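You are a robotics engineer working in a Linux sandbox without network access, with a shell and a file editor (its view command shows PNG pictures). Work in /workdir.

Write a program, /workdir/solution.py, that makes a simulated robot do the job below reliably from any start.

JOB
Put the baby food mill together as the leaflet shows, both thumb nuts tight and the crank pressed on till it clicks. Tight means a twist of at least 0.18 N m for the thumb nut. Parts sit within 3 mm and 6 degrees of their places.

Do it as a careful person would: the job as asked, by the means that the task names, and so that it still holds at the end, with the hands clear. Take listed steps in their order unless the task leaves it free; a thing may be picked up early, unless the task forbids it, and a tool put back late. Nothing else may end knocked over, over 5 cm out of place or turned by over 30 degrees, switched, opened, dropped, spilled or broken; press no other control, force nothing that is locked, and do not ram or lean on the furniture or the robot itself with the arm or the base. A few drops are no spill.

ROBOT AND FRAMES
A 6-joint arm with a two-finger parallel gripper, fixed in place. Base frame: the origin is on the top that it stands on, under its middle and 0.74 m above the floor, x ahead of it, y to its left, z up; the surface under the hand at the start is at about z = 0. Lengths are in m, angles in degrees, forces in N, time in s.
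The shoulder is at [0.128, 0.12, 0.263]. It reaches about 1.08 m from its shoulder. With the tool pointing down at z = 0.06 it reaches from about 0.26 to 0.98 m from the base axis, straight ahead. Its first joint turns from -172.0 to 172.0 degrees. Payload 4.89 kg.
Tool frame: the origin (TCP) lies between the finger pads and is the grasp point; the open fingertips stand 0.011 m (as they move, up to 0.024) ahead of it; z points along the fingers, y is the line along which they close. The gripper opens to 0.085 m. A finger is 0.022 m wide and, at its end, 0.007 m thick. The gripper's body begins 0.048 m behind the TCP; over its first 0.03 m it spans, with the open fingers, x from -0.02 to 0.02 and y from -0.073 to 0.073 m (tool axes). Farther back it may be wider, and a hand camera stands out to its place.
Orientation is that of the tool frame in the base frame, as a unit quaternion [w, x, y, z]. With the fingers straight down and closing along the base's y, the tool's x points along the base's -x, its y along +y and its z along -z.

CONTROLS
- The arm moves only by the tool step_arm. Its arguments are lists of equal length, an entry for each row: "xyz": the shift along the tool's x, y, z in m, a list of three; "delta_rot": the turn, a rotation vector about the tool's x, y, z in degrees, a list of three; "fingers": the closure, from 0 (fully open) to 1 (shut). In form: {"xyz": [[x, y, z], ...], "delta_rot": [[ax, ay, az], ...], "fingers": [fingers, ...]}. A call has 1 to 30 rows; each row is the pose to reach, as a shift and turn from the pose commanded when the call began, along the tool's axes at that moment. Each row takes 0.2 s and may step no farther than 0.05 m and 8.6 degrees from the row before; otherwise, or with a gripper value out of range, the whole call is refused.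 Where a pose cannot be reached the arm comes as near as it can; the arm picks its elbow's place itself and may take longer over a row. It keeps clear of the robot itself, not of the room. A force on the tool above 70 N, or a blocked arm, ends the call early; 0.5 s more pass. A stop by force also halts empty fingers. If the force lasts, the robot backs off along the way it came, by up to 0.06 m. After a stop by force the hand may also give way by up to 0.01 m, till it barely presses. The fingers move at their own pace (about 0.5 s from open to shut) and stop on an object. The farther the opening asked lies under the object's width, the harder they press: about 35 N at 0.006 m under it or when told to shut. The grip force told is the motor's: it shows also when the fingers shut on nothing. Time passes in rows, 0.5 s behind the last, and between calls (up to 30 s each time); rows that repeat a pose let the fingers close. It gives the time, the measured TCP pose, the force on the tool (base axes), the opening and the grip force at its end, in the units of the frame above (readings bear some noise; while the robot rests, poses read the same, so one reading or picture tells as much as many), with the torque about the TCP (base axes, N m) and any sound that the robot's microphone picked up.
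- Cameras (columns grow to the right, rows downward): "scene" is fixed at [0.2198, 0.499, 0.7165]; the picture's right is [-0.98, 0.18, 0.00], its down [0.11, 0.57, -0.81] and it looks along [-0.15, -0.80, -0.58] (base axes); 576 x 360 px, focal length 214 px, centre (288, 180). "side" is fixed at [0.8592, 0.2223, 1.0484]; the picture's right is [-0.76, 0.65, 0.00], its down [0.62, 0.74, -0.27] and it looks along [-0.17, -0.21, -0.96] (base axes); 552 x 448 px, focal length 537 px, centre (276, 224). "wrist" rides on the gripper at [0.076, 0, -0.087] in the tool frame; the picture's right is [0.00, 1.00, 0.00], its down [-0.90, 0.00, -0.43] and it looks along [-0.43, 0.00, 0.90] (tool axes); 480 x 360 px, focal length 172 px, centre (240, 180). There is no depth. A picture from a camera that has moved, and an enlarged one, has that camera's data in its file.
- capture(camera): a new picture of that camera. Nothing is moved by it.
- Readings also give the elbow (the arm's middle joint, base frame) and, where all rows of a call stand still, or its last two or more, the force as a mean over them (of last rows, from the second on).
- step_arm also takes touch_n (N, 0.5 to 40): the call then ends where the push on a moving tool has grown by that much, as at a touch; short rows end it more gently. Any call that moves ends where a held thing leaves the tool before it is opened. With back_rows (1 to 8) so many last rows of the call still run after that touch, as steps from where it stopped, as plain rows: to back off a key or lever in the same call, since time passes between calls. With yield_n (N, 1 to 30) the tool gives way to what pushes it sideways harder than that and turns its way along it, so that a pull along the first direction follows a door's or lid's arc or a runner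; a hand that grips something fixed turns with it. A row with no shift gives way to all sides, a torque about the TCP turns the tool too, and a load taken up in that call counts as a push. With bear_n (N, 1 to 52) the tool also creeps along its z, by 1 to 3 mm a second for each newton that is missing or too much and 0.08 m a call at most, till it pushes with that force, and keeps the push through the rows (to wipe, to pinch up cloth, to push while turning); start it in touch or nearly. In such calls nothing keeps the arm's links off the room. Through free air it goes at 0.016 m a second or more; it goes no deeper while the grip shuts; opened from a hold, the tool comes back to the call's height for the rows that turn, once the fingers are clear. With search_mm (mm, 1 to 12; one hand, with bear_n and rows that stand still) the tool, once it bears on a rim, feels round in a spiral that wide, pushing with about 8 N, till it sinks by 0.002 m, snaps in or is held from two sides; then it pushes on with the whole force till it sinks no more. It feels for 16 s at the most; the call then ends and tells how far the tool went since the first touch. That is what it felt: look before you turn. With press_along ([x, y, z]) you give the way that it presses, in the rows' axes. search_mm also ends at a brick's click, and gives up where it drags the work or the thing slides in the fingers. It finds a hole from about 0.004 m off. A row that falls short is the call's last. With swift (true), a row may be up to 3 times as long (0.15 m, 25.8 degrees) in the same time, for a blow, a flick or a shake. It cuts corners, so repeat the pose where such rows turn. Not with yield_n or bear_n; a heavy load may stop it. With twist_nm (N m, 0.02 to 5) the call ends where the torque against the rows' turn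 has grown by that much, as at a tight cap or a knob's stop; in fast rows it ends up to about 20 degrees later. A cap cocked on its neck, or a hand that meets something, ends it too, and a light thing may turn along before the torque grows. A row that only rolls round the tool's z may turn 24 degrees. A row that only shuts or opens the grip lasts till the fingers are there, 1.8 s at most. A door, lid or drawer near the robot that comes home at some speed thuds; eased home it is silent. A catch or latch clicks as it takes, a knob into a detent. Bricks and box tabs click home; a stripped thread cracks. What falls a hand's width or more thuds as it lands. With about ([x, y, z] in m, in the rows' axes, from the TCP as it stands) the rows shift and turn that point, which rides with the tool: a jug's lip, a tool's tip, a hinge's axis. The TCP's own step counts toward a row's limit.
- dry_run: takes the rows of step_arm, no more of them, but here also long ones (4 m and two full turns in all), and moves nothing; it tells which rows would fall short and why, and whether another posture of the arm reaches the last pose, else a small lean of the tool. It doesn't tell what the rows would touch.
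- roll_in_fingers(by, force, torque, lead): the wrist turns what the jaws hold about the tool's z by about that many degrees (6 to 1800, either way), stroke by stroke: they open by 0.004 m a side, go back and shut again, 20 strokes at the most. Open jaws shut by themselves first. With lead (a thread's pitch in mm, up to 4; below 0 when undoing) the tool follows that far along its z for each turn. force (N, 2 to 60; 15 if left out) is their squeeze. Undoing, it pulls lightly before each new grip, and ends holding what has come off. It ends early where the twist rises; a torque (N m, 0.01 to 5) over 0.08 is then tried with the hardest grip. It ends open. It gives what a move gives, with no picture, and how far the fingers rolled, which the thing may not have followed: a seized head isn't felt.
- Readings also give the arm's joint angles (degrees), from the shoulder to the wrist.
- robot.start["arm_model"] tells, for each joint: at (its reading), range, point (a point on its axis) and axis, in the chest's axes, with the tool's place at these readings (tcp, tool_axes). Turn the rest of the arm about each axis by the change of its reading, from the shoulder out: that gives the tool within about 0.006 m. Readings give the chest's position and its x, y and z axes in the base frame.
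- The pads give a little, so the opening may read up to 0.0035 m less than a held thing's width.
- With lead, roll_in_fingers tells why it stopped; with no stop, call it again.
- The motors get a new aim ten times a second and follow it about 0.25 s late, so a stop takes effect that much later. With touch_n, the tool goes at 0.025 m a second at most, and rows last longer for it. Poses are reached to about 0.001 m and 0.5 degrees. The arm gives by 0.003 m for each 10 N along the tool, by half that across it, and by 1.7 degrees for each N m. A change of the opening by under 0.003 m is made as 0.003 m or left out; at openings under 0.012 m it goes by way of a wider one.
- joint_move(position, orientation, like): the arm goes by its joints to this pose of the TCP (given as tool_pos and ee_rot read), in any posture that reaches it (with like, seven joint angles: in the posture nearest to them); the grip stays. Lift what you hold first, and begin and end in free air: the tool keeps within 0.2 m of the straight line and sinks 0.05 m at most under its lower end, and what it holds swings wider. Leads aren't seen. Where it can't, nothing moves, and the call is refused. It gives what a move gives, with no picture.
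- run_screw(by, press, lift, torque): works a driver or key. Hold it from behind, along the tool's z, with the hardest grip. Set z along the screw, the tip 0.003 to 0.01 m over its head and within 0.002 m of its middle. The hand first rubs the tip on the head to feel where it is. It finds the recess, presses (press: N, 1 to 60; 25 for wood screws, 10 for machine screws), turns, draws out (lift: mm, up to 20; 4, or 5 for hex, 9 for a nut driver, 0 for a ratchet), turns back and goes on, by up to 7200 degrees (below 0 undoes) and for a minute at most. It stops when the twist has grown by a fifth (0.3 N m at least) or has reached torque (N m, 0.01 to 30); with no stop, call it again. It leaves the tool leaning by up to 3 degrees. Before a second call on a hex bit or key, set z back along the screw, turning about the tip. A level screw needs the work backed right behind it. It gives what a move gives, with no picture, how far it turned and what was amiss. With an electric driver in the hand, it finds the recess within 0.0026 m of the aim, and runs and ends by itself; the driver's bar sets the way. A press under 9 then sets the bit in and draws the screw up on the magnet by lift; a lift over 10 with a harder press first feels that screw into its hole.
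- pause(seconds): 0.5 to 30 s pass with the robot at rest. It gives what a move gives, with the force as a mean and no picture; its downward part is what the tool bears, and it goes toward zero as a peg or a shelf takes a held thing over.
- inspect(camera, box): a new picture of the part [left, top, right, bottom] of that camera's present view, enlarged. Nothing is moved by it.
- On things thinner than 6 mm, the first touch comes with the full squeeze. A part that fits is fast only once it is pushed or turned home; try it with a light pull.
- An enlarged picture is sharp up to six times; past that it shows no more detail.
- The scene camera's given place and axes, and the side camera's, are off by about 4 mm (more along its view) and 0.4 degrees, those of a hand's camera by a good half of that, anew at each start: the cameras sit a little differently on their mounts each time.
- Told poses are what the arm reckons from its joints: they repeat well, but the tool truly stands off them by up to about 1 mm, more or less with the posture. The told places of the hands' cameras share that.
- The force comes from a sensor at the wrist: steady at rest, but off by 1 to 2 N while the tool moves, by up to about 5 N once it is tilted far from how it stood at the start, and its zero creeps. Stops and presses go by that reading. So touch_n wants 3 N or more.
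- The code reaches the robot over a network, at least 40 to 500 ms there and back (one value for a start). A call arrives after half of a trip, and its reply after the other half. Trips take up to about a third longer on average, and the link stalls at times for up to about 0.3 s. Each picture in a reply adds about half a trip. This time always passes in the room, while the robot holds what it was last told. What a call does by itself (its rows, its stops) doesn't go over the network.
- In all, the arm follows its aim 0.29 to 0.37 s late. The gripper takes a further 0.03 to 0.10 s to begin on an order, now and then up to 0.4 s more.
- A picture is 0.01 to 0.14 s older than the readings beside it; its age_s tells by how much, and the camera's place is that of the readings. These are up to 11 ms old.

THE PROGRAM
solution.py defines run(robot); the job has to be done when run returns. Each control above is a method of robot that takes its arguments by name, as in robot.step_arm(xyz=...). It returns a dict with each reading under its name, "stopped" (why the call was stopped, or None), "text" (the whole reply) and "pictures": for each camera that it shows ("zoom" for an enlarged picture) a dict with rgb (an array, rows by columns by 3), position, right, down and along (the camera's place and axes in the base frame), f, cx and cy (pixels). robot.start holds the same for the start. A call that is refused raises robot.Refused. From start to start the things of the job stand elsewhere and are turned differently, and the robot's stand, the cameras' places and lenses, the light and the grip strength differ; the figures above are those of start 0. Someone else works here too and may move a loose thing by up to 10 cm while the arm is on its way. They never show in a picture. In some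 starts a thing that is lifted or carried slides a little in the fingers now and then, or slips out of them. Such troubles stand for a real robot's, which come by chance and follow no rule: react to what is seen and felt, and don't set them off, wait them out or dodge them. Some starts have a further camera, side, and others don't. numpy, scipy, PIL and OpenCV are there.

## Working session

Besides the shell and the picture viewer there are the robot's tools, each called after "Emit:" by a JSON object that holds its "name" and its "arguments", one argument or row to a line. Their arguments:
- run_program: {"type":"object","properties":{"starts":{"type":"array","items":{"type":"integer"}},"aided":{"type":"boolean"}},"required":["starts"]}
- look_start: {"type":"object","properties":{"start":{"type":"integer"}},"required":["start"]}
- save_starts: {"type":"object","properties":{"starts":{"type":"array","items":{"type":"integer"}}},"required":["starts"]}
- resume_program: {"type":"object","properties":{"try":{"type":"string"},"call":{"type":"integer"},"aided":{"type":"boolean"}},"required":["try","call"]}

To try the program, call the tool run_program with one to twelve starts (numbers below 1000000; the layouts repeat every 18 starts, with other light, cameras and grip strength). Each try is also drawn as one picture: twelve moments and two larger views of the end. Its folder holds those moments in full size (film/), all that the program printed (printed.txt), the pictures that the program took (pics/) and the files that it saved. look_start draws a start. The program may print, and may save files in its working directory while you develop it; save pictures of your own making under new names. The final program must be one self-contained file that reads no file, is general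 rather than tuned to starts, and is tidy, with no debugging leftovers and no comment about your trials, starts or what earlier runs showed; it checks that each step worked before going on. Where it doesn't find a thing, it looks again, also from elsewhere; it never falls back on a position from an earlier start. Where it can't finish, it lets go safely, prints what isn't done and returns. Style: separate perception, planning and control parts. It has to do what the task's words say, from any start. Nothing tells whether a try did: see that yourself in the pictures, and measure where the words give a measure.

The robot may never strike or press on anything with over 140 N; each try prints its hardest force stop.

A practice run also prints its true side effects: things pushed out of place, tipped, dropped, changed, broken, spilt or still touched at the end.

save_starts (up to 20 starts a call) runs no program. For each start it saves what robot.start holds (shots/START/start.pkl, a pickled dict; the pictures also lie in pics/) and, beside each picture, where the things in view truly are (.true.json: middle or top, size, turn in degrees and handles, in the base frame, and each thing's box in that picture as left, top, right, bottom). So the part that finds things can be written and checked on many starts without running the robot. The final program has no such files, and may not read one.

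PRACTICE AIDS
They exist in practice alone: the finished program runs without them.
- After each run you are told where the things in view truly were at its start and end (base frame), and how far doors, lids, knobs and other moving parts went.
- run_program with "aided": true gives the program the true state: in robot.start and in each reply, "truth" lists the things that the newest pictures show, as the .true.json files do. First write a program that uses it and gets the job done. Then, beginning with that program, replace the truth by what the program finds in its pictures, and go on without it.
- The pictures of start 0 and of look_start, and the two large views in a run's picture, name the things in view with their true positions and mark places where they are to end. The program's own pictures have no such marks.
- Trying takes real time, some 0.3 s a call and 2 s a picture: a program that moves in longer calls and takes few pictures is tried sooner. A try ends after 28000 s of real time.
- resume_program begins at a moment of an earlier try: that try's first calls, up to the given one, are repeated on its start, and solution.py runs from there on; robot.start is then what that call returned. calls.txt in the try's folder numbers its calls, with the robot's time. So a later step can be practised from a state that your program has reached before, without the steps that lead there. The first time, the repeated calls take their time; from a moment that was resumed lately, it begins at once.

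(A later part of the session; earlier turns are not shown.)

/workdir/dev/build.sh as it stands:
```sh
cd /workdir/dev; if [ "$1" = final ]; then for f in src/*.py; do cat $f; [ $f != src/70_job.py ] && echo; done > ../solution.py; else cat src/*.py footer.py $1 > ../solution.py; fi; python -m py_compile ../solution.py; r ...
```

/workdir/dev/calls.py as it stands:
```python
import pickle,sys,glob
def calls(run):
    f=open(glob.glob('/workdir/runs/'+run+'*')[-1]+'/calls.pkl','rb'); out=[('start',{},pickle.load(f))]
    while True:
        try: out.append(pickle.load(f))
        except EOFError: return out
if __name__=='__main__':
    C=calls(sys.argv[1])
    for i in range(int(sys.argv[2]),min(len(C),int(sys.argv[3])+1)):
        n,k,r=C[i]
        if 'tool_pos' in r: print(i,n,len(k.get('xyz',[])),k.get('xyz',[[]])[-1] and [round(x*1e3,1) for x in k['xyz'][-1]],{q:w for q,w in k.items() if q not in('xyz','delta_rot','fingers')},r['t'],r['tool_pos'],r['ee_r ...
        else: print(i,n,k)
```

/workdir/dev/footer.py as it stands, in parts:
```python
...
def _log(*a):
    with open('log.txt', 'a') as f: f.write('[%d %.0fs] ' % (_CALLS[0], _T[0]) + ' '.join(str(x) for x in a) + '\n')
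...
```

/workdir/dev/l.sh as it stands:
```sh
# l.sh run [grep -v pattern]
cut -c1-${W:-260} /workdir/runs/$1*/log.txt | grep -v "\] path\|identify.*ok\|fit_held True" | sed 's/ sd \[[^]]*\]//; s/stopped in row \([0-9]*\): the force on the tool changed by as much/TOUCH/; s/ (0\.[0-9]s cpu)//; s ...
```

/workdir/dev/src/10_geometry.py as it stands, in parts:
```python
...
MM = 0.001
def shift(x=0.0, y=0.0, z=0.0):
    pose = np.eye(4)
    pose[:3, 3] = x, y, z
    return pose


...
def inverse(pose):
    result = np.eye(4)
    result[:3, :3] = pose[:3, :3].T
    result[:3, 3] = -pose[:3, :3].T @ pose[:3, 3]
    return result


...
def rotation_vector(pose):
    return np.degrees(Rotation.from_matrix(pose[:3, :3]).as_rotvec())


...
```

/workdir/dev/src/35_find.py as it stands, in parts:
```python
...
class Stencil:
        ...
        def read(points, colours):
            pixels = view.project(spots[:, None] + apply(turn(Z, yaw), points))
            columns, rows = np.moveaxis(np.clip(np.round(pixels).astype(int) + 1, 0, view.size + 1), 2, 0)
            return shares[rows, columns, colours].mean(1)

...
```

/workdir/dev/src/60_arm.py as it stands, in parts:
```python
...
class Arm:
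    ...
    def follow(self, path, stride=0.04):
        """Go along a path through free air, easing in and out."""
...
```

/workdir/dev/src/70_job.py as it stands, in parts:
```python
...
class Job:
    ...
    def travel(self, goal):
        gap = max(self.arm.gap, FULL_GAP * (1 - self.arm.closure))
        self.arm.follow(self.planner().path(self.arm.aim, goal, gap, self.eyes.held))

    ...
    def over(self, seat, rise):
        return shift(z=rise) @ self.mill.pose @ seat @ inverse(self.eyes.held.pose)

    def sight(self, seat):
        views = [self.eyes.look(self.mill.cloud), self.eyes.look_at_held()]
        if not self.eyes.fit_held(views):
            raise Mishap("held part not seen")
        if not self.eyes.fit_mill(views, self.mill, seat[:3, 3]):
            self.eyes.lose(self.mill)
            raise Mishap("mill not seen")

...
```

View /workdir/dev/a.png

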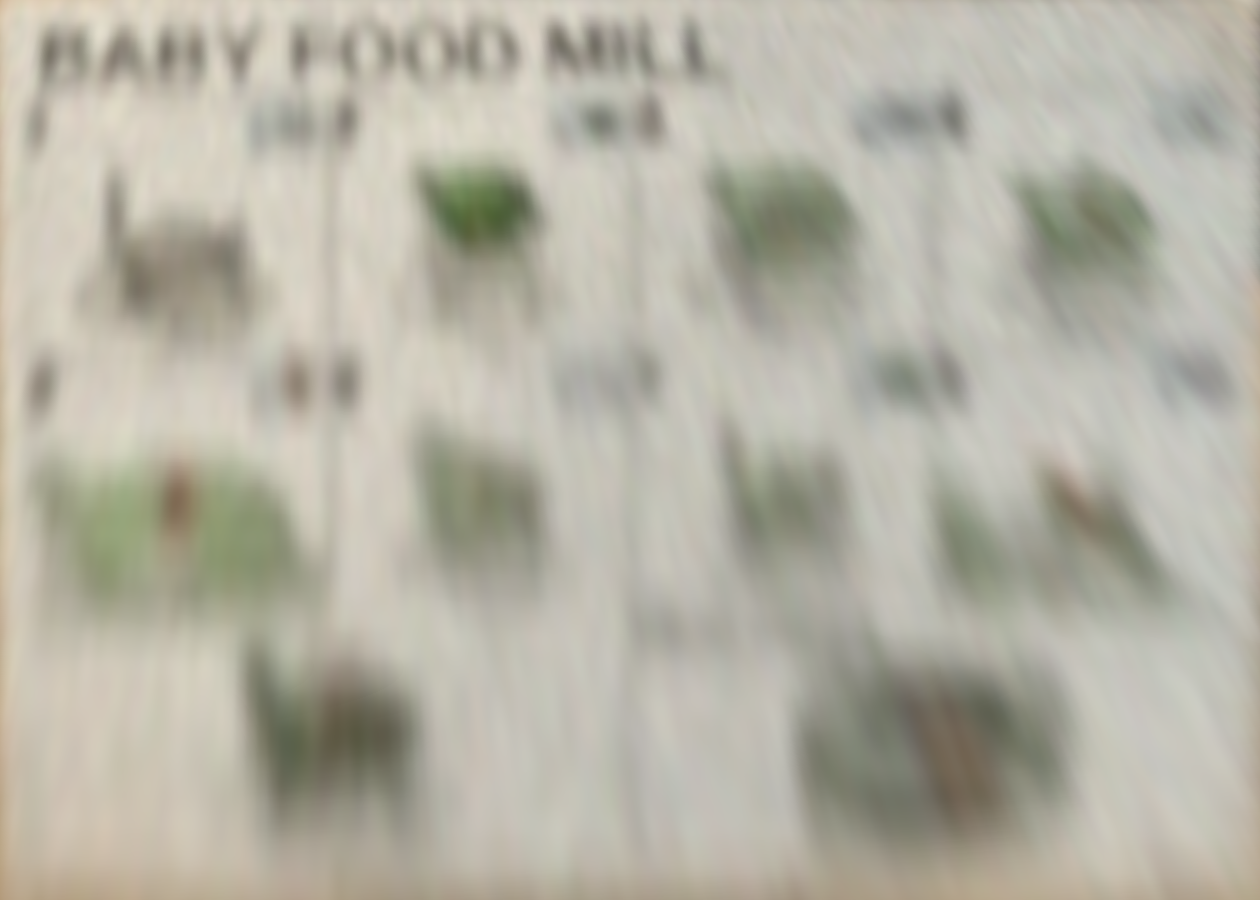

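View /workdir/runs/002_start5/leaf_all.png

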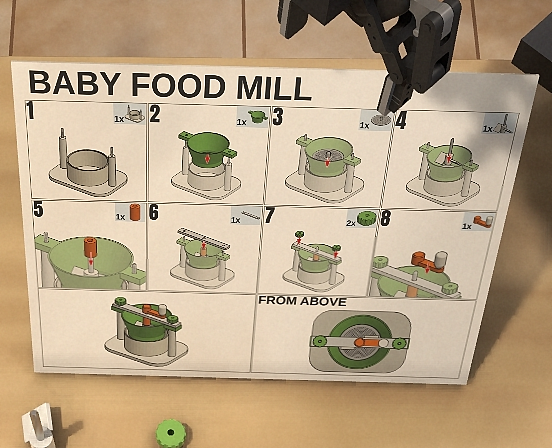

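```bash
cd /workdir/dev; sh l.sh 010_start1 | sed -n '/transfer hopper/,/transfer sieve/p' | cut -c1-200; python calls.py 010_start1 24 42 | grep step_arm | cut -c1-200
```

```text
[20 22s] transfer hopper pick (890.8 -138.3 67.9 | yaw 136.9 tilt 160.0) roll 20 str 0.843 -> (554.4 0.3 127.6 | yaw 164.5 tilt 160.0) roll -11 final True
[22 36s]   fit#12 hopper (936.6 -88.5 -1.2 | yaw 121.8 tilt 0.0) d [0.52 1.35 -0.23 0 0 -0.14] sup 0.88 n 278
[24 42s] feel left 0.1 F [-0.7 -1.4  0.5] 
[25 42s]   fit#13 hopper (936.9 -88.4 -1.2 | yaw 121.8 tilt 0.0) d [0.23 0.08 -0.04 0 0 0.01] sup 0.84 n 260
[26 44s] grip 0.0 -> 3.5 F [-0.4 -1.4  1. ]
[30 51s]   fit#14 hopper (571.1 64.1 154.6 | yaw 151.3 tilt 0.8) d [-0.32 -0.55 -0.70 -0.79 -0.08 -1.76] sup 0.80 n 499
[30 51s]   fit#15 pot (572.0 65.9 -0.7 | yaw 149.8 tilt 0.1) d [0.77 -1.43 -0.45 -0.01 -0.09 0.22] sup 0.90 n 586
[33 56s]   fit#16 hopper (572.3 65.7 95.2 | yaw 150.0 tilt 0.1) d [-0.19 0.08 -0.15 0.03 -0.09 -0.22] sup 0.81 n 507
[33 56s]   fit#17 pot (572.3 66.4 -0.6 | yaw 149.8 tilt 0.1) d [-0.08 -0.55 0.12 -0.01 -0.06 0.08] sup 0.85 n 521
[35 63s] feel left 24.4 F [-0.4 -2.2  1.6] TOUCH 
[35 63s] PRINT hopper on the studs left 0.02041689553640931
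[36 65s] grip 16.7 -> 16.8 F [-0.4 -1.1  1.4]
[39 67s]   fit#18 pot (571.9 66.0 -0.6 | yaw 150.2 tilt 0.0) d [0.15 0.52 0.02 0.03 -0.03 0.39] sup 0.73 n 401
[39 67s]   fit#19 hopper (573.2 66.4 59.0 | yaw 152.4 tilt 0.8) d [-0.64 -0.48 0.59 0.75 -0.10 2.55] sup 0.25 n 566
[39 67s] fit_seated NONE
[39 67s] transfer sieve disc pick (830.2 -305.8 28.4 | yaw 150.6 tilt 180.0) roll -2 str 0.878 -> (572.0 66.0 89.9 | yaw -164.8 tilt 180.0) roll -23 final True
24 step_arm 12 [-0.0, -0.1, 35.1] {'touch_n': 5} 41.9 [0.8911, -0.1362, 0.068] [0.064, 0.363, 0.915, 0.163] F [-0.7, -1.4, 0.5] M [0.14, -0.06, 0.04] gap 0.0165 0.0 
26 step_arm 1 [0.0, 0.0, 0.0] {} 44.0 [0.8912, -0.1363, 0.0681] [0.064, 0.363, 0.915, 0.163] F [-0.4, -1.4, 1.0] M [0.11, -0.02, 0.04] gap 0.0035 36.7 
27 step_arm 7 [0.0, 12.0, -32.9] {} 46.4 [0.8912, -0.1365, 0.1029] [0.063, 0.363, 0.915, 0.163] F [-1.1, -1.7, -0.6] M [0.14, -0.1, 0.0] gap 0.0035 35.7 
28 step_arm 18 [339.7, -82.0, -157.5] {} 51.4 [0.5545, 0.0003, 0.2228] [0.022, 0.132, 0.976, 0.172] F [-0.5, -1.2, 0.5] M [-0.01, -0.03, 0.01] gap 0.0035 35.2 
31 step_arm 8 [0.3, -17.9, 56.1] {} 55.8 [0.5545, 0.0029, 0.164] [0.016, 0.147, 0.975, 0.167] F [0.0, -0.5, 0.3] M [-0.08, 0.02, 0.02] gap 0.0035 36.6 
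34 step_arm 3 [-0.0, -0.5, 3.0] {} 59.2 [0.5547, 0.003, 0.1612] [0.016, 0.147, 0.975, 0.167] F [-0.8, -0.2, -0.3] M [-0.09, -0.1, 0.0] gap 0.0035 36.2 
35 step_arm 25 [-0.6, -12.5, 35.9] {'touch_n': 6} 63.0 [0.5547, 0.0029, 0.1475] [0.013, 0.151, 0.974, 0.171] F [-0.4, -2.2, 1.6] M [0.14, 0.11, -0.09] gap 0.0035 36.5 stopped in row 14: the force on t
36 step_arm 1 [0.0, 0.0, 0.0] {} 64.6 [0.5547, 0.003, 0.1476] [0.016, 0.147, 0.974, 0.17] F [-0.4, -1.1, 1.4] M [0.08, -0.04, 0.0] gap 0.0168 0.2 
37 step_arm 8 [-0.0, 0.0, -60.0] {} 67.4 [0.5496, -0.0158, 0.2038] [0.016, 0.147, 0.974, 0.17] F [-0.7, -0.2, 1.0] M [-0.05, -0.08, -0.02] gap 0.0168 0.1 
40 step_arm 15 [-355.8, -218.3, 36.0] {} 73.8 [0.8316, -0.3046, 0.0917] [0.004, 0.252, 0.968, -0.003] F [-0.2, -0.7, 0.0] M [0.07, -0.02, 0.0] gap 0.026 0.1 
42 step_arm 3 [1.0, 0.7, 26.2] {} 76.3 [0.8316, -0.3035, 0.0649] [0.004, 0.252, 0.968, -0.003] F [-0.2, -0.8, -0.3] M [0.1, -0.03, 0.0] gap 0.026 0.1 
```

```bash
cd /workdir/dev; cat > x2.py <<'EOF'
_RESUME = ('010_start1', 33)
def insert(self, step, seat):
    self.travel(self.over(seat, step.clear))
    self.sight(seat)
    self.arm.follow([self.over(seat, step.clear), self.over(seat, step.entry + 0.007)], 0.02)
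    self.sight(seat)
    arm = self.arm; cmd = [arm.aim]
    def go(poses, tag, **k):
        rows = [inverse(cmd[0]) @ p for p in poses]
        r = arm.robot.step_arm(xyz=[x[:3, 3].tolist() for x in rows], delta_rot=[rotation_vector(x).tolist() for x in rows], fingers=[1.0] * len(rows), **k)
        arm.read(r); cmd[0] = poses[-1]
        _log('E', tag, 'cmd', np.round((cmd[0][:3, 3] - base[:3, 3]) * 1e3, 2), 'got', np.round((arm.tool[:3, 3] - base[:3, 3]) * 1e3, 2), 'rot', np.round(rotation_vector(arm.tool @ inverse(base)), 2), r['contact_force'], r.get('mean force'), r['moment'])
    base = shift(z=0.003) @ arm.aim
    go([base] * 3, 'base')
    go([base] * 3, 'still')
    for z in (1, 2, 3, 4, 5, 6, 5, 4, 3, 2, 1, 0): go([shift(z=z * MM) @ base] * 3, 'z')
    for x in (.3, .6, .9, 1.2, 1.5, 1.2, .9, .6, .3, 0): go([shift(x=x * MM) @ base] * 3, 'x')
    for y in (.3, .6, .9, 1.2, 1.5, 1.2, .9, .6, .3, 0): go([shift(y=y * MM) @ base] * 3, 'y')
    for i in range(3):
        go([shift(r * MM * np.cos(a), r * MM * np.sin(a)) @ base for r, a in zip(np.linspace(1.5, 0, 12), np.arange(12) * 1.3 + 2 * i)] + [base] * 2, 'spiral')
    for i in range(4):
        go([shift(z=0.004) @ base] + [base] * 3, 'updown')
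    raise SystemError
Job.insert = insert
EOF
sh build.sh x2.py
```

```text
(no output)
```

Emit:
{"name": "resume_program", "arguments": {
  "try": "010_start1",
  "call": 33
}}

```text
start 1: the program ran to its end; ended at 143 s after 41 calls; force stops 0; side effects: mill hopper is still touched; picture: runs/015_start1/film.png
truly, at the start (base frame, m): food mill pot middle [0.573, 0.067, 0.071], turned -31.0 degrees; mill hopper middle [0.937, -0.089, 0.033], turned -58.0 degrees; sieve disc middle [0.83, -0.304, 0.009], turned -59.0 degrees; mill paddle middle [0.711, -0.236, 0.044], turned 61.0 degrees; pressure sleeve middle [0.652, -0.177, 0.015], turned 124.0 degrees; bridge bar middle [0.761, -0.12, 0.004], turned 131.0 degrees; thumb nut middle [0.701, -0.149, 0.008], turned 83.0 degrees; thumb nut middle [0.892, -0.227, 0.008], turned -20.0 degrees; mill crank middle [0.791, -0.017, 0.02], turned -135.0 degrees; food mill leaflet middle [0.363, -0.162, 0.133], turned 142.0 degrees
truly, at the end (base frame, m): food mill pot middle [0.573, 0.067, 0.071], turned -31.0 degrees; mill hopper middle [0.572, 0.066, 0.131], turned -30.0 degrees; sieve disc middle [0.83, -0.304, 0.009], turned -59.0 degrees; mill paddle middle [0.711, -0.236, 0.044], turned 61.0 degrees; pressure sleeve middle [0.652, -0.177, 0.015], turned 124.0 degrees; bridge bar middle [0.761, -0.12, 0.004], turned 131.0 degrees; thumb nut middle [0.701, -0.149, 0.008], turned 83.0 degrees; thumb nut middle [0.892, -0.227, 0.008], turned -20.0 degrees; mill crank middle [0.791, -0.017, 0.02], turned -135.0 degrees; food mill leaflet middle [0.363, -0.162, 0.133], turned 142.0 degrees
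attempt(step)
           ~~~~~~~~~~~~^^^^^^
  File "solution.py", line 1227, in attempt
    left = self.insert(step, seat)
  File "solution.py", line 1370, in insert
    raise SystemError
SystemError
```

```bash
cd /workdir/dev; grep "\] E " ../runs/015_start1/log.txt | cut -d' ' -f4- | sed 's/  */ /g'
```

```text
base cmd [0. 0. 0.] got [ 0.21 -0.13 -0.19] rot [-0.04 0.17 -0.04] [0.0, -1.0, -0.9] [-0.16, -0.87, -0.62] [0.06, 0.03, 0.01]
still cmd [0. 0. 0.] got [ 0.21 -0.13 -0.19] rot [-0.04 0.17 -0.04] [-0.1, -1.1, -1.0] [-0.08, -1.0, -0.8] [0.08, 0.0, 0.01]
z cmd [0. 0. 1.] got [ 0.11 -0.03 0.81] rot [-0.04 0.17 -0.04] [0.2, -0.8, -0.5] [-0.04, -0.8, -0.58] [0.01, 0.06, 0.03]
z cmd [0. 0. 2.] got [-0.09 0.07 1.71] rot [-0.04 0.17 -0.04] [-0.2, -0.5, -0.5] [-0.19, -0.55, -0.53] [-0.05, -0.01, 0.01]
z cmd [0. 0. 3.] got [ 0.21 -0.03 2.51] rot [-0.04 0.17 -0.04] [0.1, -0.7, -0.7] [-0.15, -0.71, -0.6] [-0.01, 0.04, 0.01]
z cmd [0. 0. 4.] got [ 0.11 -0.13 3.71] rot [-0.04 0.17 -0.04] [-0.1, -0.4, -0.4] [-0.15, -0.52, -0.6] [-0.06, 0.02, 0.0]
z cmd [0. 0. 5.] got [0.21 0.07 4.71] rot [-0.04 0.17 -0.04] [0.2, -0.7, -0.6] [0.1, -0.55, -0.53] [-0.01, 0.06, 0.02]
z cmd [0. 0. 6.] got [ 0.21 -0.03 5.31] rot [-0.04 0.17 -0.04] [-0.3, -0.6, -0.5] [-0.21, -0.52, -0.4] [-0.03, -0.01, -0.01]
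z cmd [0. 0. 5.] got [0.21 0.07 4.91] rot [-0.04 0.17 -0.04] [-0.2, -0.8, -0.7] [-0.23, -0.49, -0.42] [-0.01, -0.01, 0.0]
z cmd [0. 0. 4.] got [0.11 0.27 3.51] rot [-0.04 0.17 -0.04] [-0.6, -0.4, 0.1] [-0.41, -0.53, -0.06] [-0.09, -0.04, 0.01]
z cmd [0. 0. 3.] got [0.11 0.07 3.01] rot [-0.04 0.17 -0.04] [-0.6, -0.5, 0.2] [-0.47, -0.46, 0.09] [-0.07, -0.04, 0.0]
z cmd [0. 0. 2.] got [0.01 0.07 1.41] rot [-0.04 0.17 -0.04] [-0.4, -0.5, -0.1] [-0.57, -0.54, -0.35] [-0.06, -0.01, 0.0]
z cmd [0. 0. 1.] got [0.01 0.07 1.11] rot [-0.04 0.17 -0.04] [-0.6, -0.4, -0.4] [-0.58, -0.59, -0.39] [-0.06, -0.04, 0.0]
z cmd [0. 0. 0.] got [ 0.01 0.17 -0.09] rot [-0.04 0.17 -0.04] [-0.3, -0.6, -0.7] [-0.18, -0.58, -0.54] [-0.02, -0.01, 0.01]
x cmd [0.3 0. 0. ] got [ 0.01 0.17 -0.09] rot [-0.04 0.17 -0.04] [-0.4, -0.6, -0.6] [-0.23, -0.61, -0.44] [-0.02, -0.02, 0.0]
x cmd [0.6 0. 0. ] got [ 0.81 -0.43 0.11] rot [-0.04 0.17 -0.04] [-0.3, -0.9, 0.0] [-0.25, -0.62, -0.27] [0.01, 0.01, 0.03]
x cmd [0.9 0. 0. ] got [ 0.81 -0.43 0.11] rot [-0.04 0.17 -0.04] [-0.3, -0.7, 0.1] [-0.25, -0.76, -0.14] [-0.04, 0.01, 0.04]
x cmd [1.2 0. 0. ] got [ 0.81 -0.43 0.11] rot [-0.04 0.17 -0.04] [-0.4, -1.0, -0.2] [-0.29, -0.76, -0.13] [0.02, -0.01, 0.03]
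x cmd [1.5 0. 0. ] got [ 1.91 0.27 -0.29] rot [-0.04 0.17 -0.04] [-0.3, -1.0, 0.5] [-0.04, -0.84, 0.37] [-0.03, 0.02, 0.03]
x cmd [1.2 0. 0. ] got [ 1.81 -0.43 0.51] rot [-0.04 0.17 -0.04] [-0.2, -0.4, 0.6] [-0.24, -0.56, 0.52] [-0.12, 0.02, 0.0]
x cmd [0.9 0. 0. ] got [ 0.91 -0.13 -0.09] rot [-0.04 0.17 -0.04] [0.3, -0.6, 0.0] [0.1, -0.57, 0.12] [-0.05, 0.07, 0.04]
x cmd [0.6 0. 0. ] got [ 0.91 -0.13 -0.09] rot [-0.04 0.17 -0.04] [0.2, -0.7, 0.0] [0.1, -0.57, 0.04] [-0.03, 0.06, 0.04]
x cmd [0.3 0. 0. ] got [ 0.91 -0.13 -0.09] rot [-0.04 0.17 -0.04] [0.3, -0.8, -0.1] [0.15, -0.57, 0.04] [-0.02, 0.08, 0.04]
x cmd [0. 0. 0.] got [ 0.91 -0.13 -0.09] rot [-0.04 0.17 -0.04] [-0.1, -0.8, 0.2] [0.07, -0.54, 0.03] [-0.03, 0.03, 0.02]
y cmd [0. 0.3 0. ] got [-0.09 0.37 -0.29] rot [-0.04 0.17 -0.04] [-0.4, -1.0, -0.3] [-0.26, -0.74, -0.03] [0.01, -0.04, 0.01]
y cmd [0. 0.6 0. ] got [-0.09 0.37 -0.39] rot [-0.04 0.17 -0.04] [-0.3, -0.6, 0.0] [-0.29, -0.81, -0.11] [-0.04, -0.02, 0.01]
y cmd [0. 0.9 0. ] got [-0.09 0.37 -0.39] rot [-0.04 0.17 -0.04] [-0.3, -0.9, -0.3] [-0.26, -0.78, -0.1] [0.02, -0.02, 0.02]
y cmd [0. 1.2 0. ] got [ 0.21 1.37 -0.09] rot [-0.04 0.17 -0.04] [-0.9, -0.3, 0.0] [-0.46, -0.33, -0.1] [-0.1, -0.1, -0.03]
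y cmd [0. 1.5 0. ] got [ 0.21 1.37 -0.09] rot [-0.04 0.17 -0.04] [-0.7, -0.4, -0.1] [-0.47, -0.33, -0.05] [-0.08, -0.08, -0.02]
y cmd [0. 1.2 0. ] got [ 0.21 1.37 -0.09] rot [-0.04 0.17 -0.04] [-0.2, -0.4, 0.0] [-0.45, -0.33, -0.07] [-0.09, 0.0, 0.01]
y cmd [0. 0.9 0. ] got [ 0.21 1.37 -0.09] rot [-0.04 0.17 -0.04] [-0.5, -0.4, -0.1] [-0.48, -0.35, -0.11] [-0.08, -0.06, 0.0]
y cmd [0. 0.6 0. ] got [ 0.21 1.37 -0.09] rot [-0.04 0.17 -0.04] [-0.5, -0.2, -0.1] [-0.42, -0.36, -0.12] [-0.11, -0.06, -0.01]
y cmd [0. 0.3 0. ] got [-0.29 0.57 -0.29] rot [-0.04 0.17 -0.04] [-0.5, -0.5, 0.1] [-0.53, -0.34, 0.09] [-0.08, -0.04, 0.0]
y cmd [0. 0. 0.] got [0.71 0.17 0.31] rot [-0.04 0.17 -0.04] [-0.8, -0.8, 0.3] [-0.56, -0.55, 0.04] [-0.06, -0.06, -0.03]
spiral cmd [0. 0. 0.] got [0.31 0.37 0.01] rot [-0.04 0.17 -0.04] [-0.4, -0.4, -0.2] [-0.34, -0.18, 0.13] [-0.07, -0.03, 0.0]
spiral cmd [0. 0. 0.] got [ 0.61 0.57 -0.09] rot [-0.04 0.17 -0.04] [-0.2, -1.1, -0.3] [-0.36, -1.08, -0.4] [0.02, 0.0, 0.03]
spiral cmd [0. 0. 0.] got [-0.09 -0.23 0.31] rot [-0.04 0.17 -0.04] [-0.2, 0.1, 0.9] [-0.07, -0.24, 0.71] [-0.18, 0.01, -0.01]
updown cmd [0. 0. 0.] got [-0.09 -0.23 -0.09] rot [-0.04 0.17 -0.04] [0.1, -0.9, -0.4] [-0.07, -0.61, -0.3] [-0.01, 0.05, 0.04]
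updown cmd [0. 0. 0.] got [ 0.11 -0.13 -0.29] rot [-0.04 0.17 -0.04] [0.3, -0.8, 0.5] [0.13, -0.83, 0.25] [-0.04, 0.08, 0.03]
updown cmd [0. 0. 0.] got [ 0.01 -0.13 -0.09] rot [-0.04 0.17 -0.04] [-0.4, -0.6, -0.3] [-0.22, -0.72, -0.24] [-0.06, -0.02, 0.01]
updown cmd [0. 0. 0.] got [ 0.11 -0.13 -0.09] rot [-0.04 0.17 -0.04] [-0.2, -0.7, -0.5] [-0.43, -0.97, -0.67] [-0.03, -0.02, -0.01]
```

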